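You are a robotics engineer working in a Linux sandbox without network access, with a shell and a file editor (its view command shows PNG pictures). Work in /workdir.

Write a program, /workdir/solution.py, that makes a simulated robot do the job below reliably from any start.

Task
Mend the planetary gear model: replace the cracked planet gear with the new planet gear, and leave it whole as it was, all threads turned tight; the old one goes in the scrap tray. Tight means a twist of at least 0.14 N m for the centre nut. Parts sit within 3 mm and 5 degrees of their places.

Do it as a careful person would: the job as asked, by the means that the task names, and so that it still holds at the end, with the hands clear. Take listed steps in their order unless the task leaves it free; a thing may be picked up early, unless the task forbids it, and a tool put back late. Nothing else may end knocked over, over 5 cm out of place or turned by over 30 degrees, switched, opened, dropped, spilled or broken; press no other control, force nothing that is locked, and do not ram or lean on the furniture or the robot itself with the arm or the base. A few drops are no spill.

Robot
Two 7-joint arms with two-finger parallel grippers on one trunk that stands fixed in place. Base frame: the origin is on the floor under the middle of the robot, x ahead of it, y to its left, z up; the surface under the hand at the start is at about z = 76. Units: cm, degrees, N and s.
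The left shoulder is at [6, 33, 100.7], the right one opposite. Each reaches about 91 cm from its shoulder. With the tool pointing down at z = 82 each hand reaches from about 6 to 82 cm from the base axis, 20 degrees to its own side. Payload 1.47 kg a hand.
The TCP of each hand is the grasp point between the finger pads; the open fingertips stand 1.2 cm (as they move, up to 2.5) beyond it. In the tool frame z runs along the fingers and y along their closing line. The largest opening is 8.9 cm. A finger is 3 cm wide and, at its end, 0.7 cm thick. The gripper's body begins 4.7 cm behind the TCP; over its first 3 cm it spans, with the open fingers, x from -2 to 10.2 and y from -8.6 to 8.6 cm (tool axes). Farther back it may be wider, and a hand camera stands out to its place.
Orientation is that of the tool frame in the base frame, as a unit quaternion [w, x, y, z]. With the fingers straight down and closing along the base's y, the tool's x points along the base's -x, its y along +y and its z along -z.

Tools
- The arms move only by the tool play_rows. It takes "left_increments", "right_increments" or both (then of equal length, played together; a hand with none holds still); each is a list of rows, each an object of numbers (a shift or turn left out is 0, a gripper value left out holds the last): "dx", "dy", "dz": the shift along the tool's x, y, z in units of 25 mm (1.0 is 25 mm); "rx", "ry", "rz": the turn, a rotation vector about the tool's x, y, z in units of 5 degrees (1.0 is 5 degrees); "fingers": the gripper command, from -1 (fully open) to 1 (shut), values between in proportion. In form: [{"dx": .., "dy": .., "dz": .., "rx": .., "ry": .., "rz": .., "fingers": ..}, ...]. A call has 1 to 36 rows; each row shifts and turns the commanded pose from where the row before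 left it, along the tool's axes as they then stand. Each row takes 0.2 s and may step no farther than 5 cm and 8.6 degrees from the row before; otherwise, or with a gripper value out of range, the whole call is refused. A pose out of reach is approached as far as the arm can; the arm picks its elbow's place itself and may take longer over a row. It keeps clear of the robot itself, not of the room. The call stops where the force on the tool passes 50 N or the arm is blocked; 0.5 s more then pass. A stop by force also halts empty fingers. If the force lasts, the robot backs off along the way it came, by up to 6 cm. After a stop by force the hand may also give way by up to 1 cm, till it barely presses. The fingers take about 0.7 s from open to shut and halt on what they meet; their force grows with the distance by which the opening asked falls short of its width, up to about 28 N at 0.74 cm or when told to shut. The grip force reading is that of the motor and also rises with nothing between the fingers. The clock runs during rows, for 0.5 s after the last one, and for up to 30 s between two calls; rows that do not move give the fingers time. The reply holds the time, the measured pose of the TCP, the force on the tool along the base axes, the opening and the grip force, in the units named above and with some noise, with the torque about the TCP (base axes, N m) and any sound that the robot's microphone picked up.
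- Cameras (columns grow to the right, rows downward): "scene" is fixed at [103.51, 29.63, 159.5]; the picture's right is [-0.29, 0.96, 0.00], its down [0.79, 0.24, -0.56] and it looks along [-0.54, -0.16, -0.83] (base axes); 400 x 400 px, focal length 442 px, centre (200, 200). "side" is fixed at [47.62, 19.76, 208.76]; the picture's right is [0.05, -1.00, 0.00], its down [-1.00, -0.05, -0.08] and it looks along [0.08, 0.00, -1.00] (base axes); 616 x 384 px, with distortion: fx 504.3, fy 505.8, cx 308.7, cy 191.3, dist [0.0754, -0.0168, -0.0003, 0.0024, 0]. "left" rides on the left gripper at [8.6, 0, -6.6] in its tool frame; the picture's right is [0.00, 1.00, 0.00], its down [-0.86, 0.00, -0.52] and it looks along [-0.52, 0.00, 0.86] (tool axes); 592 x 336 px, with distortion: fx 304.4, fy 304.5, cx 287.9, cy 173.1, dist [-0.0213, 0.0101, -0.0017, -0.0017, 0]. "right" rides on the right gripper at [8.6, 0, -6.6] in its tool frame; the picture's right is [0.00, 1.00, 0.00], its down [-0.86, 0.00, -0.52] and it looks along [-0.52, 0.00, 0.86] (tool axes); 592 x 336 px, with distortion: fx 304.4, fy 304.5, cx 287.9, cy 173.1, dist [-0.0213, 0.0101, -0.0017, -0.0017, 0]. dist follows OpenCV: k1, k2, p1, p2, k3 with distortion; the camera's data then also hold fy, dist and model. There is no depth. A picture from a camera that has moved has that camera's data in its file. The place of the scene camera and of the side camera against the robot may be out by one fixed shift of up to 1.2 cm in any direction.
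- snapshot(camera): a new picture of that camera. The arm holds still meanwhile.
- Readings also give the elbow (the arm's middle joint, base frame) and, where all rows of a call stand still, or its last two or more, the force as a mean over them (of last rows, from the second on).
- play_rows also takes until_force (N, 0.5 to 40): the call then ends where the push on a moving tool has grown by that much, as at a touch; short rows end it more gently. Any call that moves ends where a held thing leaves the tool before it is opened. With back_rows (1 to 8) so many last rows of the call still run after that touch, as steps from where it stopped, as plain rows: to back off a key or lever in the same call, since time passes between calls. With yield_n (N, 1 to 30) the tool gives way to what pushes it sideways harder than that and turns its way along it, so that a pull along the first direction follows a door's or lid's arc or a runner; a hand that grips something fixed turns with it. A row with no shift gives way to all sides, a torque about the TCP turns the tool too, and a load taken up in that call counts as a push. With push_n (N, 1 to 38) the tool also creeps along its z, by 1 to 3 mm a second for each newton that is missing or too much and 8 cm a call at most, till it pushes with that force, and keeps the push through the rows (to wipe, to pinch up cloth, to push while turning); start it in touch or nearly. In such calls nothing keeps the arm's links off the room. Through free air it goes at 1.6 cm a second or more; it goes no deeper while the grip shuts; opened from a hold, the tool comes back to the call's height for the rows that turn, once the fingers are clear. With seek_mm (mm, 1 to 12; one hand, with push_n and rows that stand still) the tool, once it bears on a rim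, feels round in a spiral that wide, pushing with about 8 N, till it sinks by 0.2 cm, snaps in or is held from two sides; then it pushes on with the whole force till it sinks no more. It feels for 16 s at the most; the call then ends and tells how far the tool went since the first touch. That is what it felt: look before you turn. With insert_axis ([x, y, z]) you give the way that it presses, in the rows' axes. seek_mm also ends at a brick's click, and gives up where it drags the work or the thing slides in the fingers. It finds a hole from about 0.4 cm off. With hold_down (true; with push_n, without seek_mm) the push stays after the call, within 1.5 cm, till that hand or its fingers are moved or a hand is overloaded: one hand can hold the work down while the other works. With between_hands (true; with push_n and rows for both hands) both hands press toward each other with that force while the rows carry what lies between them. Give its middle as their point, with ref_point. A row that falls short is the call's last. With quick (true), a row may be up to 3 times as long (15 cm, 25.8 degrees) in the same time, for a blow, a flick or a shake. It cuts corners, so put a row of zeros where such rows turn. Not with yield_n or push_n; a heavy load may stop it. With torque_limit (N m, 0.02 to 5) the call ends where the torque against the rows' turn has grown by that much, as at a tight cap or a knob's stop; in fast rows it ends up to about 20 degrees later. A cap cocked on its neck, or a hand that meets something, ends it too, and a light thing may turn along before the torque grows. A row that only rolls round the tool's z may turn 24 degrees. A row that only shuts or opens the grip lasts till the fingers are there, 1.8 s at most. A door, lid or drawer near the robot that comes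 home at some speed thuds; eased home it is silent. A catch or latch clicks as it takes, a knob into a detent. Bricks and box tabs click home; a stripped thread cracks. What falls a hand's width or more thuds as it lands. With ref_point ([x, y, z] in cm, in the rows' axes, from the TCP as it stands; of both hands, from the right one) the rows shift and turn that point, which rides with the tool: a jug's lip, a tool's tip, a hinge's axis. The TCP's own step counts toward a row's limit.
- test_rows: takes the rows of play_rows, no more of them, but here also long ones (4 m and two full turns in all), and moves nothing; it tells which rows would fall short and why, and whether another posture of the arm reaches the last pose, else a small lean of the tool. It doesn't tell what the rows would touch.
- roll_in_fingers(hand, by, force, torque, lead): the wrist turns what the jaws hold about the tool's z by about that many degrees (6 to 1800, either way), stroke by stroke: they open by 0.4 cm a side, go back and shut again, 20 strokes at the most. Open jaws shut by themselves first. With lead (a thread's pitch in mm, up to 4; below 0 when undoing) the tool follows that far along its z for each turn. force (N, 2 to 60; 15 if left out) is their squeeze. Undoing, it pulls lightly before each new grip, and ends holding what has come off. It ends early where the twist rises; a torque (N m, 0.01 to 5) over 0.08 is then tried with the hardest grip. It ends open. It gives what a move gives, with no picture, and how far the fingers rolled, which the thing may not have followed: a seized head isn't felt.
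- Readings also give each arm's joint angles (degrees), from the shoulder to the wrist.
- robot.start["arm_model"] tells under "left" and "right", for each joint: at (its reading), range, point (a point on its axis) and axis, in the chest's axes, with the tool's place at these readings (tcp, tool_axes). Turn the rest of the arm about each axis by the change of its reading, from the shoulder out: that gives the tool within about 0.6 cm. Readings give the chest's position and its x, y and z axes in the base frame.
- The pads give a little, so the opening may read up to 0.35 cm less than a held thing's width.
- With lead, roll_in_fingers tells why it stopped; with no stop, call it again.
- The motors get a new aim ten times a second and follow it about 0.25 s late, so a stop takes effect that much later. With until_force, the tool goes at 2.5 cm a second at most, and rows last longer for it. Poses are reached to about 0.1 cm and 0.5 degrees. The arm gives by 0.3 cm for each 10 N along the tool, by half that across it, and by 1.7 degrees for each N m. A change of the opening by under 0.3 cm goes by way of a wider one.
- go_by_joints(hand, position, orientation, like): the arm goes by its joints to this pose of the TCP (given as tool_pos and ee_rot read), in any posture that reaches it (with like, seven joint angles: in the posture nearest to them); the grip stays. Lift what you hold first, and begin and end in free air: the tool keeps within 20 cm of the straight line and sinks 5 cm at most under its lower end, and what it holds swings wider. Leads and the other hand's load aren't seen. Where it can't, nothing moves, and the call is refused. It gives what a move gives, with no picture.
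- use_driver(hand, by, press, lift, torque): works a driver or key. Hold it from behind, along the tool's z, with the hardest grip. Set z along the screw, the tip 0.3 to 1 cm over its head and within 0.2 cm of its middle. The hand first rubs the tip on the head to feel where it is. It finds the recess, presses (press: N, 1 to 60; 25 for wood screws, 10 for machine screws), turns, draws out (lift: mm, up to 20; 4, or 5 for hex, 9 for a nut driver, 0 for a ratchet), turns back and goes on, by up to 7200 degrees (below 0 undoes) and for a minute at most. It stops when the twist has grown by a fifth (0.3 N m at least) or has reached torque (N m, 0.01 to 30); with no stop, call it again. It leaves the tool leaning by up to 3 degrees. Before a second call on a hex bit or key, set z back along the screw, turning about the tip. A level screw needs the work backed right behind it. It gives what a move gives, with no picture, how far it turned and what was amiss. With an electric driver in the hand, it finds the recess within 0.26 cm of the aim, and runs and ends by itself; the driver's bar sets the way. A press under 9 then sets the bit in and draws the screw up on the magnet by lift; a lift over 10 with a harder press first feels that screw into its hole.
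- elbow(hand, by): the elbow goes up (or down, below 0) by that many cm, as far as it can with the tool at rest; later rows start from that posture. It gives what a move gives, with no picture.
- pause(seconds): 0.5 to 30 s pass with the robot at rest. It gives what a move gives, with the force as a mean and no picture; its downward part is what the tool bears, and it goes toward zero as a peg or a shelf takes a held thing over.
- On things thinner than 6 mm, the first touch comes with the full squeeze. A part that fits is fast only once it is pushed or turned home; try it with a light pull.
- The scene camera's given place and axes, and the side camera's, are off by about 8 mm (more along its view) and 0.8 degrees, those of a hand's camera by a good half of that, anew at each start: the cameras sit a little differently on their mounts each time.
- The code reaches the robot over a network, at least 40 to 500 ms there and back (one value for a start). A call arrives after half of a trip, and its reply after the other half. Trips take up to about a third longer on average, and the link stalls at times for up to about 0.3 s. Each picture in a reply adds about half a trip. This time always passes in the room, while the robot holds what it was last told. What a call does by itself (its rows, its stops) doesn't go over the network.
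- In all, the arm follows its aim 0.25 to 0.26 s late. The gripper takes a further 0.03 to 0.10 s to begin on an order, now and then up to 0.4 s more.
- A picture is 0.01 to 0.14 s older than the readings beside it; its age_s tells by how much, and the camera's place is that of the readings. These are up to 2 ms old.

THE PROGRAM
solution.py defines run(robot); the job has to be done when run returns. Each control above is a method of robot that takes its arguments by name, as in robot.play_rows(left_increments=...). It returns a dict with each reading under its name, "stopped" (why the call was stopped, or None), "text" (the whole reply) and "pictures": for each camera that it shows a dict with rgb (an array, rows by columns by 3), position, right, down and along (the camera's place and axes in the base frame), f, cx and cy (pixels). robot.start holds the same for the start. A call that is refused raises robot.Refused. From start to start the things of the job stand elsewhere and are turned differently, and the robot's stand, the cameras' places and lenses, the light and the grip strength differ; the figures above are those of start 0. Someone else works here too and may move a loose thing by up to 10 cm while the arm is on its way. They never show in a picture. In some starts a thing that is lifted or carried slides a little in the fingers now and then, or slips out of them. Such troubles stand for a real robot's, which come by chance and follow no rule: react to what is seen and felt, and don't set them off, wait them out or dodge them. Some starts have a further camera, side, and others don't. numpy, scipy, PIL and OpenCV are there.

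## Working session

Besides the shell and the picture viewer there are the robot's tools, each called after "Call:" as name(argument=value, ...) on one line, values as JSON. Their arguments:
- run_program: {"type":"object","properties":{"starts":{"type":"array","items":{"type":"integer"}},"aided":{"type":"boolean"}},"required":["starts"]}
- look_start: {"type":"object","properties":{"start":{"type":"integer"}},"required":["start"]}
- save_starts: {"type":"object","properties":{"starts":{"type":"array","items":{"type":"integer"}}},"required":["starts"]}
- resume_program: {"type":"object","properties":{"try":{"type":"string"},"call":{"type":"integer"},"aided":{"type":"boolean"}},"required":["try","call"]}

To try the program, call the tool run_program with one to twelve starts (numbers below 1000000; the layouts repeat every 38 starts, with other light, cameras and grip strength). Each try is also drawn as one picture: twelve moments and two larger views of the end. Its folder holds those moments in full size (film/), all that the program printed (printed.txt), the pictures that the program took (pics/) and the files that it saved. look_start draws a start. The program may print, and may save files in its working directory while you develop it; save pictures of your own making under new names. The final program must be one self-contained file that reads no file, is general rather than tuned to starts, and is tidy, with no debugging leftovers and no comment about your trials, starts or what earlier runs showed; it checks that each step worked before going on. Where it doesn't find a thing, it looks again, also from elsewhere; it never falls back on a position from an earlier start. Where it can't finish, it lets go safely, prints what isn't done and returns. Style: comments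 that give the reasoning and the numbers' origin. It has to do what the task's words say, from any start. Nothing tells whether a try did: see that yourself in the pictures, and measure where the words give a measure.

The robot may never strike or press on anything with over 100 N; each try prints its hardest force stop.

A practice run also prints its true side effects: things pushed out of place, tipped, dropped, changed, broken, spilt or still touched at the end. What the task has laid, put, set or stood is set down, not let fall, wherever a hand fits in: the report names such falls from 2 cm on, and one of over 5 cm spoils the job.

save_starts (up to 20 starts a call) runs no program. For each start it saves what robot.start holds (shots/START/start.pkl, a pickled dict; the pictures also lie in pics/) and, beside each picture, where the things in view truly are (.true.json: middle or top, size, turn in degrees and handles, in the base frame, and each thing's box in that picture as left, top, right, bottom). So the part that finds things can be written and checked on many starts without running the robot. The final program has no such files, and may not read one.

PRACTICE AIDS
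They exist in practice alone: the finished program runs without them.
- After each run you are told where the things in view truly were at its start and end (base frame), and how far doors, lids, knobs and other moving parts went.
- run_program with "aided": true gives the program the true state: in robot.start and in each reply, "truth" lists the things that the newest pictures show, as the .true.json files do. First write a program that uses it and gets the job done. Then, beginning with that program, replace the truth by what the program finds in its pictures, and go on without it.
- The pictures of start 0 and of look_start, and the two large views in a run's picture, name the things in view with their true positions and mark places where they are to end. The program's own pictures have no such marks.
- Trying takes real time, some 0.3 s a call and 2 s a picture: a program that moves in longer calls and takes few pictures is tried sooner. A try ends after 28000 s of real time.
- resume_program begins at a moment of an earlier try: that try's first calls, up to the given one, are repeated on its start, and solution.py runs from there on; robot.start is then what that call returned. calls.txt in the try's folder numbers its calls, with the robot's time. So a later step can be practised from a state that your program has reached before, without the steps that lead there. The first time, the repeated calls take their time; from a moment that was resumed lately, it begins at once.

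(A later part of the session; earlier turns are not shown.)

Call:
run_program(starts=[15,19,20,21,22,23,24,25,26,27])

```text
start 15: the program ran to its end; ended at 1093 s after 671 calls; force stops 0; side effects: none; picture: runs/026_start15/film.png
truly, at the start (base frame, cm): planet carrier middle [61.8, 16.0, 80.3], turned -90.0 degrees; sun gear middle [61.8, 16.0, 81.3], turned -90.0 degrees; planet gear middle [63.5, -2.9, 77.2], turned -4.0 degrees; planet gear middle [64.7, 17.7, 80.0], turned -42.0 degrees; planet gear middle [58.9, 17.7, 80.1], turned 174.0 degrees; three-armed spider middle [61.8, 15.1, 81.7], turned -90.0 degrees; sun crank middle [63.8, 14.8, 84.2], turned -30.0 degrees; crank collar middle [61.8, 16.0, 84.3], turned -90.0 degrees; centre nut middle [61.8, 16.0, 85.6], turned -90.0 degrees; cracked planet gear middle [61.8, 12.6, 80.0], turned 102.0 degrees; scrap tray top [66.3, 37.2, 76.4], turned -56.0 degrees; planetary gear board middle [61.0, 16.0, 81.0], turned -90.0 degrees; dust cloth middle [51.2, -30.2, 76.1]
truly, at the end (base frame, cm): planet carrier middle [61.8, 16.0, 80.3], turned -89.0 degrees; sun gear middle [61.8, 16.0, 81.3], turned -88.0 degrees; planet gear middle [61.9, 12.6, 80.0], turned -67.0 degrees; planet gear middle [64.7, 17.7, 80.0], turned -43.0 degrees; planet gear middle [58.9, 17.6, 80.1], turned 173.0 degrees; three-armed spider middle [61.8, 15.1, 81.7], turned -89.0 degrees; sun crank middle [63.9, 14.9, 84.2], turned -28.0 degrees; centre nut middle [61.8, 16.0, 85.6], turned 29.0 degrees; cracked planet gear middle [66.2, 37.2, 77.5], turned 103.0 degrees; scrap tray top [66.3, 37.2, 76.4], turned -56.0 degrees; scrap tray middle [66.3, 37.2, 77.5], turned -56.0 degrees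; planetary gear board middle [61.0, 16.0, 81.0], turned -90.0 degrees; dust cloth middle [51.2, -30.2, 76.1]
truly, parts that move: cam crank turns from 0 (shut) to 360 (open) degrees: -0 at the start, -0 to -0 on the way, -0 at the end; cam follower slides from -40 (shut) to 12 (open) mm: -0.6 at the start, -0.6 to -0.6 on the way, -0.6 at the end
While screwing the nut on: the fingers missed the centre nut; trying again.
While screwing the nut on: the centre nut has slid in the fingers; trying again.
The gear model is mended.

start 19: the program ran to its end; ended at 1081 s after 635 calls; force stops 0; side effects: none; picture: runs/026_start19/film.png
truly, at the start (base frame, cm): planet carrier middle [66.8, 26.0, 80.3], turned -90.0 degrees; sun gear middle [66.8, 26.0, 81.3], turned -90.0 degrees; planet gear middle [58.9, 10.8, 77.2], turned 24.0 degrees; planet gear middle [69.7, 27.7, 80.0], turned -42.0 degrees; planet gear middle [63.9, 27.7, 80.1], turned 174.0 degrees; three-armed spider middle [66.8, 25.1, 81.7], turned -90.0 degrees; sun crank middle [68.8, 24.8, 84.2], turned -30.0 degrees; crank collar middle [66.8, 26.0, 84.3], turned -90.0 degrees; centre nut middle [66.8, 26.0, 85.6], turned -90.0 degrees; cracked planet gear middle [66.8, 22.6, 80.0], turned 102.0 degrees; scrap tray top [61.3, 44.3, 76.4], turned -83.0 degrees; scrap tray middle [61.3, 44.3, 77.5], turned -83.0 degrees
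truly, at the end (base frame, cm): planet carrier middle [66.7, 26.0, 80.3], turned -90.0 degrees; sun gear middle [66.7, 26.0, 81.3], turned -89.0 degrees; planet gear middle [66.7, 22.7, 80.0], turned -43.0 degrees; planet gear middle [69.7, 27.7, 80.0], turned -44.0 degrees; planet gear middle [63.8, 27.7, 80.1], turned 173.0 degrees; three-armed spider middle [66.7, 25.2, 81.7], turned -90.0 degrees; sun crank middle [68.8, 24.9, 84.2], turned -29.0 degrees; crank collar middle [66.7, 26.0, 84.3], turned -94.0 degrees; centre nut middle [66.7, 26.0, 85.6], turned -31.0 degrees; cracked planet gear middle [61.6, 44.3, 77.5], turned 104.0 degrees; scrap tray top [61.3, 44.3, 76.4], turned -83.0 degrees; scrap tray middle [61.3, 44.3, 77.5], turned -83.0 degrees; planetary gear board middle [65.9, 26.0, 81.0], turned -91.0 degrees; dust cloth middle [56.2, -20.2, 76.1]
The gear model is mended.

start 20: the program ran to its end; ended at 1219 s after 671 calls; force stops 0; side effects: none; picture: runs/026_start20/film.png
truly, at the start (base frame, cm): planet carrier middle [66.8, 26.0, 80.3], turned -90.0 degrees; sun gear middle [66.8, 26.0, 81.3], turned -90.0 degrees; planet gear middle [72.3, 2.4, 77.2], turned -14.0 degrees; planet gear middle [69.7, 27.7, 80.0], turned -42.0 degrees; planet gear middle [63.9, 27.7, 80.1], turned 174.0 degrees; three-armed spider middle [66.8, 25.1, 81.7], turned -90.0 degrees; sun crank middle [68.8, 24.8, 84.2], turned -30.0 degrees; crank collar middle [66.8, 26.0, 84.3], turned -90.0 degrees; centre nut middle [66.8, 26.0, 85.6], turned -90.0 degrees; cracked planet gear middle [66.8, 22.6, 80.0], turned 102.0 degrees; scrap tray top [74.0, 48.0, 76.4], turned -66.0 degrees; dust cloth middle [56.2, -20.2,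 76.1]; planetary gear board middle [66.0, 26.0, 81.0], turned -90.0 degrees
truly, at the end (base frame, cm): planet carrier middle [66.8, 26.0, 80.3], turned -90.0 degrees; sun gear middle [66.8, 26.0, 81.3], turned -90.0 degrees; planet gear middle [66.7, 22.7, 80.0], turned -90.0 degrees; planet gear middle [69.7, 27.7, 80.0], turned -43.0 degrees; planet gear middle [63.8, 27.7, 80.1], turned 173.0 degrees; three-armed spider middle [66.8, 25.2, 81.7], turned -90.0 degrees; sun crank middle [68.9, 24.9, 84.2], turned -30.0 degrees; crank collar middle [66.8, 26.0, 84.3], turned -88.0 degrees; centre nut middle [66.8, 26.0, 85.6], turned -88.0 degrees; cracked planet gear middle [74.0, 48.0, 77.5], turned 102.0 degrees; scrap tray top [74.0, 48.0, 76.4], turned -66.0 degrees; scrap tray middle [74.0, 48.0, 77.5], turned -66.0 degrees; planetary gear board middle [66.0, 26.0, 81.0], turned -91.0 degrees; dust cloth middle [56.2, -20.2, 76.1]
The gear model is mended.

start 21: the program ran to its end; ended at 1351 s after 694 calls; force stops 0; side effects: none; picture: runs/026_start21/film.png
truly, at the start (base frame, cm): planet carrier middle [61.8, 21.0, 80.3], turned -90.0 degrees; sun gear middle [61.8, 21.0, 81.3], turned -90.0 degrees; planet gear middle [52.9, 1.8, 77.2], turned 179.0 degrees; planet gear middle [64.7, 22.7, 80.0], turned -42.0 degrees; planet gear middle [58.9, 22.7, 80.1], turned 174.0 degrees; three-armed spider middle [61.8, 20.1, 81.7], turned -90.0 degrees; sun crank middle [63.8, 19.8, 84.2], turned -30.0 degrees; crank collar middle [61.8, 21.0, 84.3], turned -90.0 degrees; centre nut middle [61.8, 21.0, 85.6], turned -90.0 degrees; cracked planet gear middle [61.8, 17.6, 80.0], turned 102.0 degrees; scrap tray top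 [73.3, 42.4, 76.4], turned -73.0 degrees; dust cloth middle [51.2, -25.2, 76.1]; planetary gear board middle [61.0, 21.0, 81.0], turned -90.0 degrees; scrap tray middle [73.3, 42.4, 77.5], turned -73.0 degrees
truly, at the end (base frame, cm): planet carrier middle [61.9, 21.0, 80.3], turned -90.0 degrees; sun gear middle [61.9, 21.0, 81.3], turned -88.0 degrees; planet gear middle [61.9, 17.6, 80.0], turned 28.0 degrees; planet gear middle [64.8, 22.6, 80.0], turned -44.0 degrees; planet gear middle [58.9, 22.7, 80.1], turned 172.0 degrees; three-armed spider middle [61.8, 20.2, 81.7], turned -90.0 degrees; sun crank middle [64.0, 19.9, 84.2], turned -28.0 degrees; crank collar middle [61.9, 21.0, 84.3], turned -84.0 degrees; centre nut middle [61.9, 21.0, 85.6], turned -141.0 degrees; cracked planet gear middle [73.4, 42.5, 77.5], turned 102.0 degrees; scrap tray top [73.3, 42.4, 76.4], turned -73.0 degrees; scrap tray middle [73.3, 42.4, 77.5], turned -73.0 degrees; planetary gear board middle [61.1, 21.0, 81.0], turned -91.0 degrees; dust cloth middle [51.2, -25.2, 76.1]
While putting the new planet gear on: the new planet gear has slid in the fingers; trying again.
While putting the new planet gear on: the fingers missed the new planet gear; trying again.
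The gear model is mended.

start 22: the program ran to its end; ended at 1098 s after 643 calls; force stops 0; side effects: none; picture: runs/026_start22/film.png
truly, at the start (base frame, cm): planet carrier middle [66.8, 16.0, 80.3], turned -90.0 degrees; sun gear middle [66.8, 16.0, 81.3], turned -90.0 degrees; planet gear middle [69.4, -2.5, 77.2], turned -175.0 degrees; planet gear middle [69.7, 17.7, 80.0], turned -42.0 degrees; planet gear middle [63.9, 17.7, 80.1], turned 174.0 degrees; three-armed spider middle [66.8, 15.1, 81.7], turned -90.0 degrees; sun crank middle [68.8, 14.8, 84.2], turned -30.0 degrees; crank collar middle [66.8, 16.0, 84.3], turned -90.0 degrees; centre nut middle [66.8, 16.0, 85.6], turned -90.0 degrees; cracked planet gear middle [66.8, 12.6, 80.0], turned 102.0 degrees; scrap tray top [64.3, 38.9, 76.4], turned -110.0 degrees; dust cloth middle [56.2, -30.2, 76.1]; scrap tray middle [64.3, 38.9, 77.5], turned -110.0 degrees; planetary gear board middle [66.0, 16.0, 81.0], turned -90.0 degrees
truly, at the end (base frame, cm): planet carrier middle [66.8, 16.0, 80.3], turned -90.0 degrees; sun gear middle [66.8, 16.0, 81.3], turned -90.0 degrees; planet gear middle [66.8, 12.7, 80.0], turned 127.0 degrees; planet gear middle [69.7, 17.7, 80.0], turned -41.0 degrees; planet gear middle [63.9, 17.7, 80.1], turned 175.0 degrees; three-armed spider middle [66.8, 15.2, 81.7], turned -90.0 degrees; sun crank middle [68.9, 14.8, 84.2], turned -30.0 degrees; crank collar middle [66.8, 16.0, 84.3], turned -84.0 degrees; centre nut middle [66.8, 16.0, 85.6], turned -81.0 degrees; cracked planet gear middle [64.5, 38.9, 77.5], turned 105.0 degrees; scrap tray top [64.3, 38.9, 76.4], turned -110.0 degrees; scrap tray middle [64.3, 38.9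, 77.5], turned -110.0 degrees; planetary gear board middle [66.0, 16.0, 81.0], turned -89.0 degrees; dust cloth middle [56.2, -30.2, 76.1]
While putting the spider on: the fingers missed the spider; trying again.
The gear model is mended.

start 23: the program ran to its end; ended at 1019 s after 587 calls; force stops 0; side effects: none; picture: runs/026_start23/film.png
truly, at the start (base frame, cm): planet carrier middle [61.8, 21.0, 80.3], turned -90.0 degrees; sun gear middle [61.8, 21.0, 81.3], turned -90.0 degrees; planet gear middle [69.9, -3.8, 77.2], turned -133.0 degrees; planet gear middle [64.7, 22.7, 80.0], turned -42.0 degrees; planet gear middle [58.9, 22.7, 80.1], turned 174.0 degrees; three-armed spider middle [61.8, 20.2, 81.7], turned -90.0 degrees; sun crank middle [63.8, 19.8, 84.2], turned -30.0 degrees; crank collar middle [61.8, 21.0, 84.3], turned -90.0 degrees; centre nut middle [61.8, 21.0, 85.6], turned -90.0 degrees; cracked planet gear middle [61.8, 17.6, 80.0], turned 102.0 degrees; scrap tray top [62.1, 44.1, 76.4], turned -101.0 degrees; scrap tray middle [62.1, 44.1, 77.5], turned -101.0 degrees; planetary gear board middle [61.0, 21.0, 81.0], turned -90.0 degrees; dust cloth middle [51.2, -25.1, 76.1]
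truly, at the end (base frame, cm): planet carrier middle [61.7, 21.0, 80.3], turned -91.0 degrees; sun gear middle [61.7, 21.0, 81.3], turned -91.0 degrees; planet gear middle [61.6, 17.6, 80.0], turned 174.0 degrees; planet gear middle [64.6, 22.6, 80.0], turned -42.0 degrees; planet gear middle [58.8, 22.7, 80.1], turned 174.0 degrees; three-armed spider middle [61.7, 20.1, 81.7], turned -91.0 degrees; sun crank middle [63.7, 19.8, 84.2], turned -31.0 degrees; crank collar middle [61.7, 21.0, 84.3], turned -97.0 degrees; centre nut middle [61.7, 21.0, 85.6], turned -147.0 degrees; cracked planet gear middle [62.2, 44.2, 77.5], turned 103.0 degrees; scrap tray top [62.1, 44.1, 76.4], turned -101.0 degrees; scrap tray middle [62.1, 44.1, 77.5], turned -101.0 degrees; planetary gear board middle [60.9, 21.0, 81.0], turned -90.0 degrees; dust cloth middle [51.2, -25.1, 76.1]
truly, parts that move: cam crank turns from 0 (shut) to 360 (open) degrees: -0 at the start, -0 to -0 on the way, -0 at the end; cam follower slides from -40 (shut) to 12 (open) mm: -0.6 at the start, -0.6 to -0.6 on the way, -0.6 at the end
The gear model is mended.

start 24: the program ran to its end; ended at 1078 s after 607 calls; force stops 0; side effects: none; picture: runs/026_start24/film.png
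truly, at the start (base frame, cm): planet carrier middle [61.8, 16.0, 80.3], turned -90.0 degrees; sun gear middle [61.8, 16.0, 81.3], turned -90.0 degrees; planet gear middle [54.2, -7.8, 77.2], turned 23.0 degrees; planet gear middle [64.7, 17.7, 80.0], turned -42.0 degrees; planet gear middle [58.9, 17.7, 80.1], turned 174.0 degrees; three-armed spider middle [61.8, 15.1, 81.7], turned -90.0 degrees; sun crank middle [63.8, 14.8, 84.2], turned -30.0 degrees; crank collar middle [61.8, 16.0, 84.3], turned -90.0 degrees; centre nut middle [61.8, 16.0, 85.6], turned -90.0 degrees; cracked planet gear middle [61.8, 12.6, 80.0], turned 102.0 degrees; scrap tray top [69.7, 39.4, 76.4], turned -98.0 degrees; planetary gear board middle [61.0, 16.0, 81.0], turned -90.0 degrees; dust cloth middle [51.2, -30.2, 76.1]
truly, at the end (base frame, cm): planet carrier middle [61.8, 16.0, 80.3], turned -90.0 degrees; sun gear middle [61.8, 16.0, 81.3], turned -88.0 degrees; planet gear middle [61.8, 12.6, 80.0], turned -43.0 degrees; planet gear middle [64.7, 17.6, 80.0], turned -44.0 degrees; planet gear middle [58.9, 17.7, 80.1], turned 172.0 degrees; three-armed spider middle [61.8, 15.1, 81.7], turned -90.0 degrees; sun crank middle [63.9, 14.8, 84.2], turned -28.0 degrees; crank collar middle [61.8, 16.0, 84.3], turned -88.0 degrees; centre nut middle [61.8, 16.0, 85.6], turned -149.0 degrees; cracked planet gear middle [69.8, 39.3, 77.5], turned 107.0 degrees; scrap tray top [69.7, 39.4, 76.4], turned -98.0 degrees; scrap tray middle [69.7, 39.4, 77.5], turned -98.0 degrees; planetary gear board middle [61.0, 16.0, 81.0], turned -91.0 degrees; dust cloth middle [51.2, -30.2, 76.1]
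The gear model is mended.

start 25: the program ran to its end; ended at 1152 s after 672 calls; force stops 0; side effects: none; picture: runs/026_start25/film.png
truly, at the start (base frame, cm): planet carrier middle [46.8, 16.0, 80.3], turned -90.0 degrees; sun gear middle [46.8, 16.0, 81.3], turned -90.0 degrees; planet gear middle [52.1, -7.9, 77.2], turned -138.0 degrees; planet gear middle [49.7, 17.7, 80.0], turned -42.0 degrees; planet gear middle [43.9, 17.7, 80.1], turned 174.0 degrees; three-armed spider middle [46.8, 15.2, 81.7], turned -90.0 degrees; sun crank middle [48.8, 14.8, 84.2], turned -30.0 degrees; crank collar middle [46.8, 16.0, 84.3], turned -90.0 degrees; centre nut middle [46.8, 16.0, 85.6], turned -90.0 degrees; cracked planet gear middle [46.8, 12.6, 80.0], turned 102.0 degrees; scrap tray top [38.9, 39.2, 76.4], turned -62.0 degrees; scrap tray middle [38.9, 39.2, 77.5], turned -62.0 degrees; planetary gear board middle [46.0, 16.0, 81.0], turned -90.0 degrees
truly, at the end (base frame, cm): planet carrier middle [46.9, 16.0, 80.3], turned -91.0 degrees; sun gear middle [46.9, 16.0, 81.3], turned -92.0 degrees; planet gear middle [46.8, 12.7, 80.0], turned 174.0 degrees; planet gear middle [49.8, 17.7, 80.0], turned -43.0 degrees; planet gear middle [44.0, 17.8, 80.1], turned 174.0 degrees; three-armed spider middle [46.9, 15.2, 81.7], turned -91.0 degrees; sun crank middle [48.9, 14.8, 84.2], turned -32.0 degrees; crank collar middle [46.9, 16.0, 84.3], turned -97.0 degrees; centre nut middle [46.9, 16.0, 85.6], turned -156.0 degrees; cracked planet gear middle [38.9, 39.2, 77.5], turned 103.0 degrees; scrap tray top [38.9, 39.2, 76.4], turned -62.0 degrees; scrap tray middle [38.9, 39.2, 77.5], turned -62.0 degrees; planetary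 gear board middle [46.1, 16.0, 81.0], turned -91.0 degrees; dust cloth middle [36.2, -30.1, 76.1]
truly, parts that move: cam crank turns from 0 (shut) to 360 (open) degrees: -0 at the start, -0 to -0 on the way, -0 at the end
The gear model is mended.

start 26: the program ran to its end; ended at 1081 s after 632 calls; force stops 0; side effects: none; picture: runs/026_start26/film.png
truly, at the start (base frame, cm): planet carrier middle [46.8, 16.0, 80.3], turned -90.0 degrees; sun gear middle [46.8, 16.0, 81.3], turned -90.0 degrees; planet gear middle [50.4, -1.0, 77.2], turned -134.0 degrees; planet gear middle [49.7, 17.7, 80.0], turned -42.0 degrees; planet gear middle [43.9, 17.7, 80.1], turned 174.0 degrees; three-armed spider middle [46.8, 15.1, 81.7], turned -90.0 degrees; sun crank middle [48.8, 14.8, 84.2], turned -30.0 degrees; crank collar middle [46.8, 16.0, 84.3], turned -90.0 degrees; centre nut middle [46.8, 16.0, 85.6], turned -90.0 degrees; cracked planet gear middle [46.8, 12.6, 80.0], turned 102.0 degrees; scrap tray top [41.2, 37.4, 76.4], turned -61.0 degrees; scrap tray middle [41.2, 37.4, 77.5], turned -61.0 degrees; planetary gear board middle [46.0, 16.0, 81.0], turned -90.0 degrees; dust cloth middle [36.2, -30.1, 76.1]; cam crank middle [88.9, -12.7, 90.4], turned to -0.0 degrees (shut 0.0, open 360.0)
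truly, at the end (base frame, cm): planet carrier middle [46.9, 16.0, 80.3], turned -90.0 degrees; sun gear middle [46.8, 16.0, 81.3], turned -87.0 degrees; planet gear middle [46.8, 12.6, 80.0], turned 171.0 degrees; planet gear middle [49.8, 17.7, 80.0], turned -44.0 degrees; planet gear middle [43.9, 17.7, 80.1], turned 172.0 degrees; three-armed spider middle [46.9, 15.2, 81.7], turned -90.0 degrees; sun crank middle [49.0, 14.9, 84.2], turned -27.0 degrees; centre nut middle [46.8, 16.0, 85.6], turned -148.0 degrees; cracked planet gear middle [41.1, 37.3, 77.5], turned 103.0 degrees; scrap tray top [41.2, 37.4, 76.4], turned -61.0 degrees; scrap tray middle [41.2, 37.4, 77.5], turned -61.0 degrees; planetary gear board middle [46.0, 16.0, 81.0], turned -91.0 degrees; dust cloth middle [36.2, -30.1, 76.1]
truly, parts that move: cam crank turns from 0 (shut) to 360 (open) degrees: -0 at the start, -0 to -0 on the way, -0 at the end
The gear model is mended.

start 27: the program ran to its end; ended at 1255 s after 686 calls; force stops 0; side effects: none; picture: runs/026_start27/film.png
truly, at the start (base frame, cm): planet carrier middle [56.8, 16.0, 80.3], turned -90.0 degrees; sun gear middle [56.8, 16.0, 81.3], turned -90.0 degrees; planet gear middle [65.3, 1.2, 77.2], turned 140.0 degrees; planet gear middle [59.7, 17.7, 80.0], turned -42.0 degrees; planet gear middle [53.9, 17.7, 80.1], turned 174.0 degrees; three-armed spider middle [56.8, 15.1, 81.7], turned -90.0 degrees; sun crank middle [58.8, 14.8, 84.2], turned -30.0 degrees; crank collar middle [56.8, 16.0, 84.3], turned -90.0 degrees; centre nut middle [56.8, 16.0, 85.6], turned -90.0 degrees; cracked planet gear middle [56.8, 12.6, 80.0], turned 102.0 degrees; scrap tray top [73.5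, 27.8, 76.4], turned -100.0 degrees; dust cloth middle [46.2, -30.2, 76.1]; planetary gear board middle [56.0, 16.0, 81.0], turned -90.0 degrees
truly, at the end (base frame, cm): planet carrier middle [56.9, 16.0, 80.3], turned -89.0 degrees; sun gear middle [56.9, 16.0, 81.3], turned -88.0 degrees; planet gear middle [56.9, 12.6, 80.0], turned 78.0 degrees; planet gear middle [59.8, 17.7, 80.0], turned -42.0 degrees; planet gear middle [53.9, 17.6, 80.1], turned 173.0 degrees; three-armed spider middle [56.9, 15.1, 81.7], turned -89.0 degrees; sun crank middle [59.0, 14.9, 84.2], turned -28.0 degrees; crank collar middle [56.9, 16.0, 84.3], turned -97.0 degrees; centre nut middle [56.9, 16.0, 85.6], turned -145.0 degrees; cracked planet gear middle [73.6, 27.7, 77.5], turned 103.0 degrees; scrap tray top [73.5, 27.8, 76.4], turned -100.0 degrees; scrap tray middle [73.5, 27.8, 77.5], turned -100.0 degrees; planetary gear board middle [56.1, 16.0, 81.0], turned -90.0 degrees; dust cloth middle [46.2, -30.2, 76.1]; cam model middle [93.8, -2.0, 91.0], turned -90.0 degrees
While putting the spider on: the fingers missed the spider; trying again.
The gear model is mended.
```

```bash
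cd /workdir; cat > an.sh <<'EOF'
#!/bin/bash
# an.sh prefix: anomalies and margins
for d in runs/$1*; do echo "## $d $(grep END $d/log.txt) $(grep ' twist' $d/log.txt | tail -1)"; sed 's/  */ /g; s/\[ /[/g; s/ \]/]/g' $d/log.txt | awk '/stage/{for(i=1;i<=NF;i++) if($i=="short" && $(i+1)>0.2) print} /MISHAP|STOP|DROP|examined|rescue/{print} /pose cost/{if($3>150)print}' | cut -c1-${2:-150}; done
grep -h "confirm" runs/$1*/log.txt | sed 's/  */ /g' | awk '{n=$2; for(i=1;i<=NF;i++){if($i=="share")s=$(i+1); if($i=="colour")c=$(i+1)}; print n, s, c}' | sort -k1,1 -k2n | awk '{k=$1; if(k!=last){printf "\n%s:", k; n=0}; last=k; if(n++<6) printf " %s/%s", $2, $3}'; echo
EOF
chmod +x an.sh; ./an.sh 026
```

```text
## runs/026_start15 END t 1093.2 cpu 160 pictures 69    twist 145.7 0.305
MISHAP screwing the nut on the fingers missed the centre nut
MISHAP screwing the nut on the centre nut has slid in the fingers
 STOP 1018.8 stopped in row 21 (left hand): the torque grew by the amount asked; the commanded pose is now the measured one [] [61.77 16. 87.73] w 2.6
## runs/026_start19 END t 1080.7 cpu 155 pictures 63    twist 147.0 0.233
 stage new planet gear 1 [0. 0. 0.] short 1.09 off(tool) [0.05 -0.05] F [-0.7 -0.1 -0.7]
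 stage new planet gear 1 [0. 0. 0.] short 1.16 off(tool) [0.08 -0.11] F [-1. 0.9 -0.8]
 stage new planet gear 1 [0. 0. 0.06] short 1.15 off(tool) [0.04 -0.12] F [-0.3 -0.4 -0.8]
 stage new planet gear 1 [-0. -0. -0.06] short 1.08 off(tool) [0.05 -0.1] F [-0.3 0.1 0.1]
 stage new planet gear 1 [0. 0. 0.12] short 1.16 off(tool) [0.06 -0.07] F [-1.4 -0.1 -0.1]
 stage sun crank 1 [0. 0. 0.] short 1.08 off(tool) [0.07 0.02] F [-0.2 -0.5 -0.7]
 STOP 1000.0 stopped in row 22 (left hand): the torque grew by the amount asked; the commanded pose is now the measured one [] [67.07 25.81 87.66] w 2
## runs/026_start20 END t 1218.6 cpu 156 pictures 64    twist 147.6 0.262
 stage crank collar 0 [0. 0. 0.] short 2.3 off(tool) [0.06 -0.05] F [0. -0.2 0.2]
 STOP 1112.2 stopped in row 21 (left hand): the torque grew by the amount asked; the commanded pose is now the measured one [] [66.78 25.97 87.39] w 2
## runs/026_start21 END t 1351.1 cpu 161 pictures 69    twist 156.8 0.238
MISHAP putting the new planet gear on the new planet gear has slid in the fingers
MISHAP putting the new planet gear on the fingers missed the new planet gear
 stage new planet gear 1 [0. 0. 0.] short 1.14 off(tool) [0. -0.12] F [0.4 1. -0.7]
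 stage new planet gear 1 [0. 0. 0.] short 1.1 off(tool) [-0.01 -0.13] F [0. 0.6 0.1]
 stage new planet gear 1 [0. 0. 0.06] short 1.18 off(tool) [0.01 -0.17] F [0.9 0.2 -0.6]
 stage crank collar 0 [0. 0. 0.] short 1.19 off(tool) [0.1 -0.01] F [0. -0.7 -0.6]
 stage centre nut 0 [0. 0. 0.] short 0.41 off(tool) [-0. 0.09] F [-0.1 -1.3 -0.6]
 STOP 1245.5 stopped in row 21 (left hand): the torque grew by the amount asked; the commanded pose is now the measured one [] [61.79 20.97 87.5] w 2.
## runs/026_start22 END t 1098.4 cpu 160 pictures 67    twist 158.0 0.247
MISHAP putting the spider on the fingers missed the spider
 stage crank collar 0 [0. 0. 0.] short 2.32 off(tool) [0.06 0.06] F [0.7 -0.3 -0.4]
 STOP 1033.6 stopped in row 21 (left hand): the torque grew by the amount asked; the commanded pose is now the measured one [] [66.73 16.05 87.31] w 2
## runs/026_start23 END t 1019.1 cpu 152 pictures 63    twist 152.2 0.237
 STOP 958.1 stopped in row 21 (left hand): the torque grew by the amount asked; the commanded pose is now the measured one [] [61.95 20.93 87.62] w 2.
## runs/026_start24 END t 1078.2 cpu 153 pictures 63    twist 149.4 0.239
 STOP 1008.0 stopped in row 21 (left hand): the torque grew by the amount asked; the commanded pose is now the measured one [] [61.72 15.97 87.29] w 2
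## runs/026_start25 END t 1152.0 cpu 153 pictures 64    twist 142.9 0.237
 stage crank collar 0 [0. 0. 0.] short 1.23 off(tool) [-0.03 0.08] F [0.6 -0.8 -1.5]
 stage crank collar 0 [0. 0. 0.] short 2.38 off(tool) [0.03 -0.03] F [-0.4 0.3 0.]
 stage crank collar 0 [0. 0.06 0.] short 2.42 off(tool) [0.04 -0.05] F [0.1 0.4 -0.2]
 stage crank collar 0 [-0. -0.06 -0.] short 2.33 off(tool) [-0.02 0.09] F [0.7 0.3 0.7]
 stage crank collar 0 [0.06 0. 0.] short 2.43 off(tool) [0.1 -0.03] F [0.4 -0.7 0.5]
 STOP 1060.8 stopped in row 21 (left hand): the torque grew by the amount asked; the commanded pose is now the measured one [] [46.84 16.09 87.51] w 2
## runs/026_start26 END t 1081.1 cpu 152 pictures 64    twist 148.3 0.286
 stage new planet gear 1 [0. 0. 0.] short 1.11 off(tool) [0.02 -0.15] F [-0.2 -0.3 0.3]
 STOP 978.5 stopped in row 21 (left hand): the torque grew by the amount asked; the commanded pose is now the measured one [] [46.69 16.03 87.71] w 2.
## runs/026_start27 END t 1254.5 cpu 159 pictures 67    twist 152.2 0.33
MISHAP putting the spider on the fingers missed the spider
 stage centre nut 0 [0. 0. 0.] short 0.41 off(tool) [-0.06 0.08] F [0.9 -1. -0.1]
 STOP 1147.4 stopped in row 21 (left hand): the torque grew by the amount asked; the commanded pose is now the measured one [] [56.71 16.01 87.54] w 2

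centre: 0.69/0.83 0.7/0.83 0.72/0.79 0.73/0.8 0.73/0.82 0.74/0.83
cracked: 0.73/0.96 0.76/1.0 0.76/1.0 0.77/0.97 0.77/1.0 0.78/0.97
crank: 0.66/0.88 0.69/0.92 0.69/0.93 0.72/0.86 0.75/0.92 0.76/0.93
gear: 0.65/0.83 0.66/0.88 0.68/0.84 0.69/0.82 0.7/0.79 0.7/0.85
new: 0.77/1.0 0.77/1.0 0.77/1.0 0.78/1.0 0.78/1.0 0.78/1.0
scrap: 0.45/0.88 0.49/0.87 0.5/0.89 0.55/0.87 0.55/0.9 0.56/0.93
spider: 0.14/1.0 0.14/1.0 0.16/0.99 0.16/1.0 0.18/0.99 0.18/1.0
sun: 0.68/0.99 0.68/1.0 0.71/0.99 0.72/0.98 0.72/0.98 0.73/0.98
```

Call:
run_program(starts=[28,29,31,32,33,34,35,36,37])

```text
start 28: the program ran to its end; ended at 994 s after 606 calls; force stops 0; side effects: none; picture: runs/027_start28/film.png
truly, at the start (base frame, cm): planet carrier middle [71.8, 21.0, 80.3], turned -90.0 degrees; sun gear middle [71.8, 21.0, 81.3], turned -90.0 degrees; planet gear middle [64.2, 1.4, 77.2], turned 73.0 degrees; planet gear middle [74.7, 22.7, 80.0], turned -42.0 degrees; planet gear middle [68.9, 22.7, 80.1], turned 174.0 degrees; three-armed spider middle [71.8, 20.1, 81.7], turned -90.0 degrees; sun crank middle [73.8, 19.8, 84.2], turned -30.0 degrees; crank collar middle [71.8, 21.0, 84.3], turned -90.0 degrees; centre nut middle [71.8, 21.0, 85.6], turned -90.0 degrees; cracked planet gear middle [71.8, 17.6, 80.0], turned 102.0 degrees; scrap tray top [73.0, 40.3, 76.4], turned -103.0 degrees; planetary gear board middle [71.0, 21.0, 81.0], turned -90.0 degrees; scrap tray middle [73.0, 40.3, 77.5], turned -103.0 degrees; dust cloth middle [61.2, -25.2, 76.1]
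truly, at the end (base frame, cm): planet carrier middle [71.9, 20.9, 80.3], turned -91.0 degrees; sun gear middle [71.9, 20.9, 81.3], turned -90.0 degrees; planet gear middle [71.9, 17.6, 80.0], turned 5.0 degrees; planet gear middle [74.8, 22.6, 80.0], turned -43.0 degrees; planet gear middle [69.0, 22.6, 80.1], turned 173.0 degrees; three-armed spider middle [71.9, 20.1, 81.7], turned -91.0 degrees; sun crank middle [73.9, 19.8, 84.2], turned -30.0 degrees; crank collar middle [71.9, 20.9, 84.3], turned -87.0 degrees; centre nut middle [71.9, 20.9, 85.6], turned -144.0 degrees; cracked planet gear middle [72.9, 40.4, 77.5], turned 104.0 degrees; scrap tray top [73.0, 40.3, 76.4], turned -103.0 degrees; scrap tray middle [73.0, 40.3, 77.5], turned -103.0 degrees; planetary gear board middle [71.1, 20.9, 81.0], turned -91.0 degrees; dust cloth middle [61.2, -25.2, 76.1]
The gear model is mended.

start 29: the program ran to its end; ended at 1107 s after 597 calls; force stops 0; side effects: none; picture: runs/027_start29/film.png
truly, at the start (base frame, cm): planet carrier middle [56.8, 16.0, 80.3], turned -90.0 degrees; sun gear middle [56.8, 16.0, 81.3], turned -90.0 degrees; planet gear middle [52.1, -2.7, 77.2], turned -109.0 degrees; planet gear middle [59.7, 17.7, 80.0], turned -42.0 degrees; planet gear middle [53.9, 17.7, 80.1], turned 174.0 degrees; three-armed spider middle [56.8, 15.1, 81.7], turned -90.0 degrees; sun crank middle [58.8, 14.8, 84.2], turned -30.0 degrees; crank collar middle [56.8, 16.0, 84.3], turned -90.0 degrees; centre nut middle [56.8, 16.0, 85.6], turned -90.0 degrees; cracked planet gear middle [56.8, 12.6, 80.0], turned 102.0 degrees; scrap tray top [52.8, 38.5, 76.4], turned -77.0 degrees; scrap tray middle [52.8, 38.5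, 77.5], turned -77.0 degrees; planetary gear board middle [56.0, 16.0, 81.0], turned -90.0 degrees; dust cloth middle [46.2, -30.2, 76.1]
truly, at the end (base frame, cm): planet carrier middle [56.8, 16.0, 80.3], turned -90.0 degrees; sun gear middle [56.8, 16.0, 81.3], turned -90.0 degrees; planet gear middle [56.8, 12.6, 80.0], turned -162.0 degrees; planet gear middle [59.7, 17.7, 80.0], turned -43.0 degrees; planet gear middle [53.9, 17.7, 80.1], turned 173.0 degrees; three-armed spider middle [56.8, 15.2, 81.7], turned -90.0 degrees; sun crank middle [58.9, 14.8, 84.2], turned -30.0 degrees; crank collar middle [56.8, 16.0, 84.3], turned -92.0 degrees; centre nut middle [56.8, 16.0, 85.6], turned -150.0 degrees; cracked planet gear middle [52.9, 38.6, 77.5], turned 104.0 degrees; scrap tray top [52.8, 38.5, 76.4], turned -77.0 degrees; scrap tray middle [52.8, 38.5, 77.5], turned -77.0 degrees; planetary gear board middle [56.0, 16.0, 81.0], turned -90.0 degrees; dust cloth middle [46.2, -30.2, 76.1]
truly, parts that move: cam crank turns from 0 (shut) to 360 (open) degrees: -0 at the start, -0 to -0 on the way, -0 at the end; cam follower slides from -40 (shut) to 12 (open) mm: -0.6 at the start, -0.6 to -0.6 on the way, -0.6 at the end
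The gear model is mended.

start 31: the program ran to its end; ended at 994 s after 603 calls; force stops 0; side effects: none; picture: runs/027_start31/film.png
truly, at the start (base frame, cm): planet carrier middle [71.8, 21.0, 80.3], turned -90.0 degrees; sun gear middle [71.8, 21.0, 81.3], turned -90.0 degrees; planet gear middle [72.8, 3.9, 77.2], turned 0.0 degrees; planet gear middle [74.7, 22.7, 80.0], turned -42.0 degrees; planet gear middle [68.9, 22.7, 80.1], turned 174.0 degrees; three-armed spider middle [71.8, 20.1, 81.7], turned -90.0 degrees; sun crank middle [73.8, 19.8, 84.2], turned -30.0 degrees; crank collar middle [71.8, 21.0, 84.3], turned -90.0 degrees; centre nut middle [71.8, 21.0, 85.6], turned -90.0 degrees; cracked planet gear middle [71.8, 17.6, 80.0], turned 102.0 degrees; scrap tray top [73.4, 41.5, 76.4], turned -77.0 degrees; dust cloth middle [61.2, -25.2, 76.1]
truly, at the end (base frame, cm): planet carrier middle [71.8, 21.0, 80.3], turned -89.0 degrees; sun gear middle [71.8, 21.0, 81.3], turned -88.0 degrees; planet gear middle [71.8, 17.6, 80.0], turned -67.0 degrees; planet gear middle [74.7, 22.7, 80.0], turned -43.0 degrees; planet gear middle [68.9, 22.7, 80.1], turned 173.0 degrees; three-armed spider middle [71.8, 20.2, 81.7], turned -89.0 degrees; sun crank middle [73.9, 19.9, 84.2], turned -28.0 degrees; crank collar middle [71.8, 21.0, 84.3], turned -97.0 degrees; centre nut middle [71.8, 21.0, 85.6], turned -81.0 degrees; cracked planet gear middle [73.3, 41.6, 77.5], turned 104.0 degrees; scrap tray top [73.4, 41.5, 76.4], turned -77.0 degrees; scrap tray middle [73.4, 41.5, 77.5], turned -77.0 degrees; planetary gear board middle [71.0, 21.0, 81.0], turned -90.0 degrees; dust cloth middle [61.2, -25.2, 76.1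]
truly, parts that move: cam crank turns from 0 (shut) to 360 (open) degrees: -0 at the start, -0 to -0 on the way, -0 at the end
While screwing the nut on: the fingers missed the centre nut; trying again.
The gear model is mended.

start 32: the program ran to its end; ended at 1219 s after 652 calls; force stops 0; side effects: none; picture: runs/027_start32/film.png
truly, at the start (base frame, cm): planet carrier middle [56.8, 26.0, 80.3], turned -90.0 degrees; sun gear middle [56.8, 26.0, 81.3], turned -90.0 degrees; planet gear middle [50.3, 6.6, 77.2], turned 170.0 degrees; planet gear middle [59.7, 27.7, 80.0], turned -42.0 degrees; planet gear middle [53.9, 27.7, 80.1], turned 174.0 degrees; three-armed spider middle [56.8, 25.2, 81.7], turned -90.0 degrees; sun crank middle [58.8, 24.8, 84.2], turned -30.0 degrees; crank collar middle [56.8, 26.0, 84.3], turned -90.0 degrees; centre nut middle [56.8, 26.0, 85.6], turned -90.0 degrees; cracked planet gear middle [56.8, 22.6, 80.0], turned 102.0 degrees; scrap tray top [66.8, 49.4, 76.4], turned -118.0 degrees; orange t-shirt middle [9.7, 78.9, 76.8]; dust cloth middle [46.2, -20.1, 76.1]; planetary gear board middle [56.0, 26.0, 81.0], turned -90.0 degrees
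truly, at the end (base frame, cm): planet carrier middle [56.8, 26.0, 80.3], turned -90.0 degrees; sun gear middle [56.8, 26.0, 81.3], turned -90.0 degrees; planet gear middle [56.8, 22.7, 80.0], turned 101.0 degrees; planet gear middle [59.8, 27.7, 80.0], turned -43.0 degrees; planet gear middle [53.9, 27.7, 80.1], turned 173.0 degrees; three-armed spider middle [56.8, 25.2, 81.7], turned -90.0 degrees; sun crank middle [58.9, 24.8, 84.2], turned -30.0 degrees; crank collar middle [56.8, 26.0, 84.3], turned -86.0 degrees; centre nut middle [56.8, 26.0, 85.6], turned -34.0 degrees; cracked planet gear middle [67.1, 49.4, 77.5], turned 103.0 degrees; scrap tray top [66.8, 49.4, 76.4], turned -118.0 degrees; scrap tray middle [66.8, 49.4, 77.5], turned -118.0 degrees; planetary gear board middle [56.0, 26.0, 81.0], turned -91.0 degrees; dust cloth middle [46.2, -20.1, 76.1]
The gear model is mended.

start 33: the program ran to its end; ended at 1126 s after 661 calls; force stops 0; side effects: none; picture: runs/027_start33/film.png
truly, at the start (base frame, cm): planet carrier middle [56.8, 16.0, 80.3], turned -90.0 degrees; sun gear middle [56.8, 16.0, 81.3], turned -90.0 degrees; planet gear middle [61.2, -8.2, 77.2], turned 124.0 degrees; planet gear middle [59.7, 17.7, 80.0], turned -42.0 degrees; planet gear middle [53.9, 17.7, 80.1], turned 174.0 degrees; three-armed spider middle [56.8, 15.1, 81.7], turned -90.0 degrees; sun crank middle [58.8, 14.8, 84.2], turned -30.0 degrees; crank collar middle [56.8, 16.0, 84.3], turned -90.0 degrees; centre nut middle [56.8, 16.0, 85.6], turned -90.0 degrees; cracked planet gear middle [56.8, 12.6, 80.0], turned 102.0 degrees; scrap tray top [67.0, 34.2, 76.4], turned -86.0 degrees; dust cloth middle [46.2, -30.2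, 76.1]; planetary gear board middle [56.0, 16.0, 81.0], turned -90.0 degrees
truly, at the end (base frame, cm): planet carrier middle [56.8, 16.0, 80.3], turned -90.0 degrees; sun gear middle [56.8, 16.0, 81.3], turned -90.0 degrees; planet gear middle [56.8, 12.6, 80.0], turned 55.0 degrees; planet gear middle [59.7, 17.6, 80.0], turned -42.0 degrees; planet gear middle [53.8, 17.6, 80.1], turned 175.0 degrees; three-armed spider middle [56.8, 15.1, 81.7], turned -90.0 degrees; sun crank middle [58.8, 14.8, 84.2], turned -30.0 degrees; crank collar middle [56.8, 16.0, 84.3], turned -97.0 degrees; centre nut middle [56.8, 16.0, 85.6], turned -155.0 degrees; cracked planet gear middle [67.3, 34.2, 77.5], turned 103.0 degrees; scrap tray top [67.0, 34.2, 76.4], turned -86.0 degrees; scrap tray middle [67.0, 34.2, 77.5], turned -86.0 degrees; planetary gear board middle [56.0, 16.0, 81.0], turned -90.0 degrees; dust cloth middle [46.2, -30.2, 76.1]
truly, parts that move: cam crank turns from 0 (shut) to 360 (open) degrees: -0 at the start, -0 to -0 on the way, -0 at the end; cam follower slides from -40 (shut) to 12 (open) mm: -0.6 at the start, -0.6 to -0.6 on the way, -0.6 at the end
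While putting the new planet gear on: the fingers missed the new planet gear; trying again.
While putting the new planet gear on: the left hand was stopped; trying again.
The gear model is mended.

start 34: the program ran to its end; ended at 1001 s after 582 calls; force stops 0; side effects: none; picture: runs/027_start34/film.png
truly, at the start (base frame, cm): planet carrier middle [56.8, 16.0, 80.3], turned -90.0 degrees; sun gear middle [56.8, 16.0, 81.3], turned -90.0 degrees; planet gear middle [53.6, -11.7, 77.2], turned 117.0 degrees; planet gear middle [59.7, 17.7, 80.0], turned -42.0 degrees; planet gear middle [53.9, 17.7, 80.1], turned 174.0 degrees; three-armed spider middle [56.8, 15.1, 81.7], turned -90.0 degrees; sun crank middle [58.8, 14.8, 84.2], turned -30.0 degrees; crank collar middle [56.8, 16.0, 84.3], turned -90.0 degrees; centre nut middle [56.8, 16.0, 85.6], turned -90.0 degrees; cracked planet gear middle [56.8, 12.6, 80.0], turned 102.0 degrees; scrap tray top [64.3, 36.5, 76.4], turned -106.0 degrees; planetary gear board middle [56.0, 16.0, 81.0], turned -90.0 degrees; dust cloth middle [46.2, -30.2, 76.1]; scrap tray middle [64.3, 36.5, 77.5], turned -106.0 degrees
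truly, at the end (base frame, cm): planet carrier middle [56.8, 16.0, 80.3], turned -90.0 degrees; sun gear middle [56.8, 16.0, 81.3], turned -90.0 degrees; planet gear middle [56.8, 12.6, 80.0], turned 78.0 degrees; planet gear middle [59.7, 17.6, 80.0], turned -42.0 degrees; planet gear middle [53.9, 17.6, 80.1], turned 174.0 degrees; three-armed spider middle [56.8, 15.1, 81.7], turned -90.0 degrees; sun crank middle [58.9, 14.8, 84.2], turned -30.0 degrees; centre nut middle [56.8, 16.0, 85.6], turned -143.0 degrees; cracked planet gear middle [64.3, 36.5, 77.5], turned 109.0 degrees; scrap tray top [64.3, 36.5, 76.4], turned -106.0 degrees; scrap tray middle [64.3, 36.5, 77.5], turned -106.0 degrees; planetary gear board middle [56.0, 16.0, 81.0], turned -90.0 degrees; dust cloth middle [46.2, -30.2, 76.1]
truly, parts that move: cam crank turns from 0 (shut) to 360 (open) degrees: -0 at the start, -0 to -0 on the way, -0 at the end
While putting the spider on: the spider has slid in the fingers; trying again.
The gear model is mended.

start 35: the simulator could not run this start; take another

start 36: the program ran to its end; ended at 999 s after 638 calls; force stops 0; side effects: none; picture: runs/027_start36/film.png
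truly, at the start (base frame, cm): planet carrier middle [61.8, 21.0, 80.3], turned -90.0 degrees; sun gear middle [61.8, 21.0, 81.3], turned -90.0 degrees; planet gear middle [57.9, -3.7, 77.2], turned -180.0 degrees; planet gear middle [64.7, 22.7, 80.0], turned -42.0 degrees; planet gear middle [58.9, 22.7, 80.1], turned 174.0 degrees; three-armed spider middle [61.8, 20.1, 81.7], turned -90.0 degrees; sun crank middle [63.8, 19.8, 84.2], turned -30.0 degrees; crank collar middle [61.8, 21.0, 84.3], turned -90.0 degrees; centre nut middle [61.8, 21.0, 85.6], turned -90.0 degrees; cracked planet gear middle [61.8, 17.6, 80.0], turned 102.0 degrees; scrap tray top [66.1, 42.1, 76.4], turned -55.0 degrees; scrap tray middle [66.1, 42.1, 77.5], turned -55.0 degrees; planetary gear board middle [61.0, 21.0, 81.0], turned -90.0 degrees; dust cloth middle [51.2, -25.2, 76.1]
truly, at the end (base frame, cm): planet carrier middle [61.8, 21.0, 80.3], turned -93.0 degrees; sun gear middle [61.8, 21.0, 81.3], turned -93.0 degrees; planet gear middle [61.7, 17.6, 80.0], turned 101.0 degrees; planet gear middle [64.8, 22.5, 80.0], turned -44.0 degrees; planet gear middle [59.0, 22.8, 80.1], turned 173.0 degrees; three-armed spider middle [61.8, 20.1, 81.7], turned -93.0 degrees; sun crank middle [63.8, 19.7, 84.2], turned -33.0 degrees; crank collar middle [61.8, 21.0, 84.3], turned -89.0 degrees; centre nut middle [61.8, 21.0, 85.6], turned -147.0 degrees; cracked planet gear middle [66.0, 42.2, 77.5], turned 103.0 degrees; scrap tray top [66.1, 42.1, 76.4], turned -55.0 degrees; scrap tray middle [66.1, 42.1, 77.5], turned -55.0 degrees; planetary gear board middle [61.0, 21.0, 81.0], turned -92.0 degrees; dust cloth middle [51.2, -25.2, 76.1]
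truly, parts that move: cam crank turns from 0 (shut) to 360 (open) degrees: -0 at the start, -0 to -0 on the way, -0 at the end; cam follower slides from -40 (shut) to 12 (open) mm: -0.6 at the start, -0.6 to -0.6 on the way, -0.6 at the end
The gear model is mended.

start 37: the program ran to its end; ended at 1129 s after 664 calls; force stops 0; side effects: none; picture: runs/027_start37/film.png
truly, at the start (base frame, cm): planet carrier middle [56.8, 26.0, 80.3], turned -90.0 degrees; sun gear middle [56.8, 26.0, 81.3], turned -90.0 degrees; planet gear middle [41.9, 12.4, 77.2], turned -172.0 degrees; planet gear middle [59.7, 27.7, 80.0], turned -42.0 degrees; planet gear middle [53.9, 27.7, 80.1], turned 174.0 degrees; three-armed spider middle [56.8, 25.2, 81.7], turned -90.0 degrees; sun crank middle [58.8, 24.8, 84.2], turned -30.0 degrees; crank collar middle [56.8, 26.0, 84.3], turned -90.0 degrees; centre nut middle [56.8, 26.0, 85.6], turned -90.0 degrees; cracked planet gear middle [56.8, 22.6, 80.0], turned 102.0 degrees; scrap tray top [65.5, 45.5, 76.4], turned -122.0 degrees; planetary gear board middle [56.0, 26.0, 81.0], turned -90.0 degrees; dust cloth middle [46.2, -20.1, 76.1]; scrap tray middle [65.5, 45.5, 77.5], turned -122.0 degrees
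truly, at the end (base frame, cm): planet carrier middle [56.8, 26.0, 80.3], turned -90.0 degrees; sun gear middle [56.8, 26.0, 81.3], turned -89.0 degrees; planet gear middle [56.8, 22.6, 80.0], turned 124.0 degrees; planet gear middle [59.8, 27.7, 80.0], turned -43.0 degrees; planet gear middle [53.9, 27.7, 80.1], turned 173.0 degrees; three-armed spider middle [56.8, 25.2, 81.7], turned -90.0 degrees; sun crank middle [58.9, 24.9, 84.2], turned -29.0 degrees; crank collar middle [56.8, 26.0, 84.3], turned -88.0 degrees; centre nut middle [56.8, 26.0, 85.6], turned -30.0 degrees; cracked planet gear middle [65.8, 45.4, 77.5], turned 103.0 degrees; scrap tray top [65.5, 45.5, 76.4], turned -122.0 degrees; scrap tray middle [65.5, 45.5, 77.5], turned -122.0 degrees; planetary gear board middle [56.0, 26.0, 81.0], turned -91.0 degrees; dust cloth middle [46.2, -20.1, 76.1]; finished geneva sample middle [55.5, -58.0, 79.8], turned -90.0 degrees
truly, parts that move: cam follower slides from -40 (shut) to 12 (open) mm: -0.6 at the start, -0.6 to -0.6 on the way, -0.6 at the end; cam crank turns from 0 (shut) to 360 (open) degrees: -0 at the start, -0 to -0 on the way, -0 at the end
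The gear model is mended.
```

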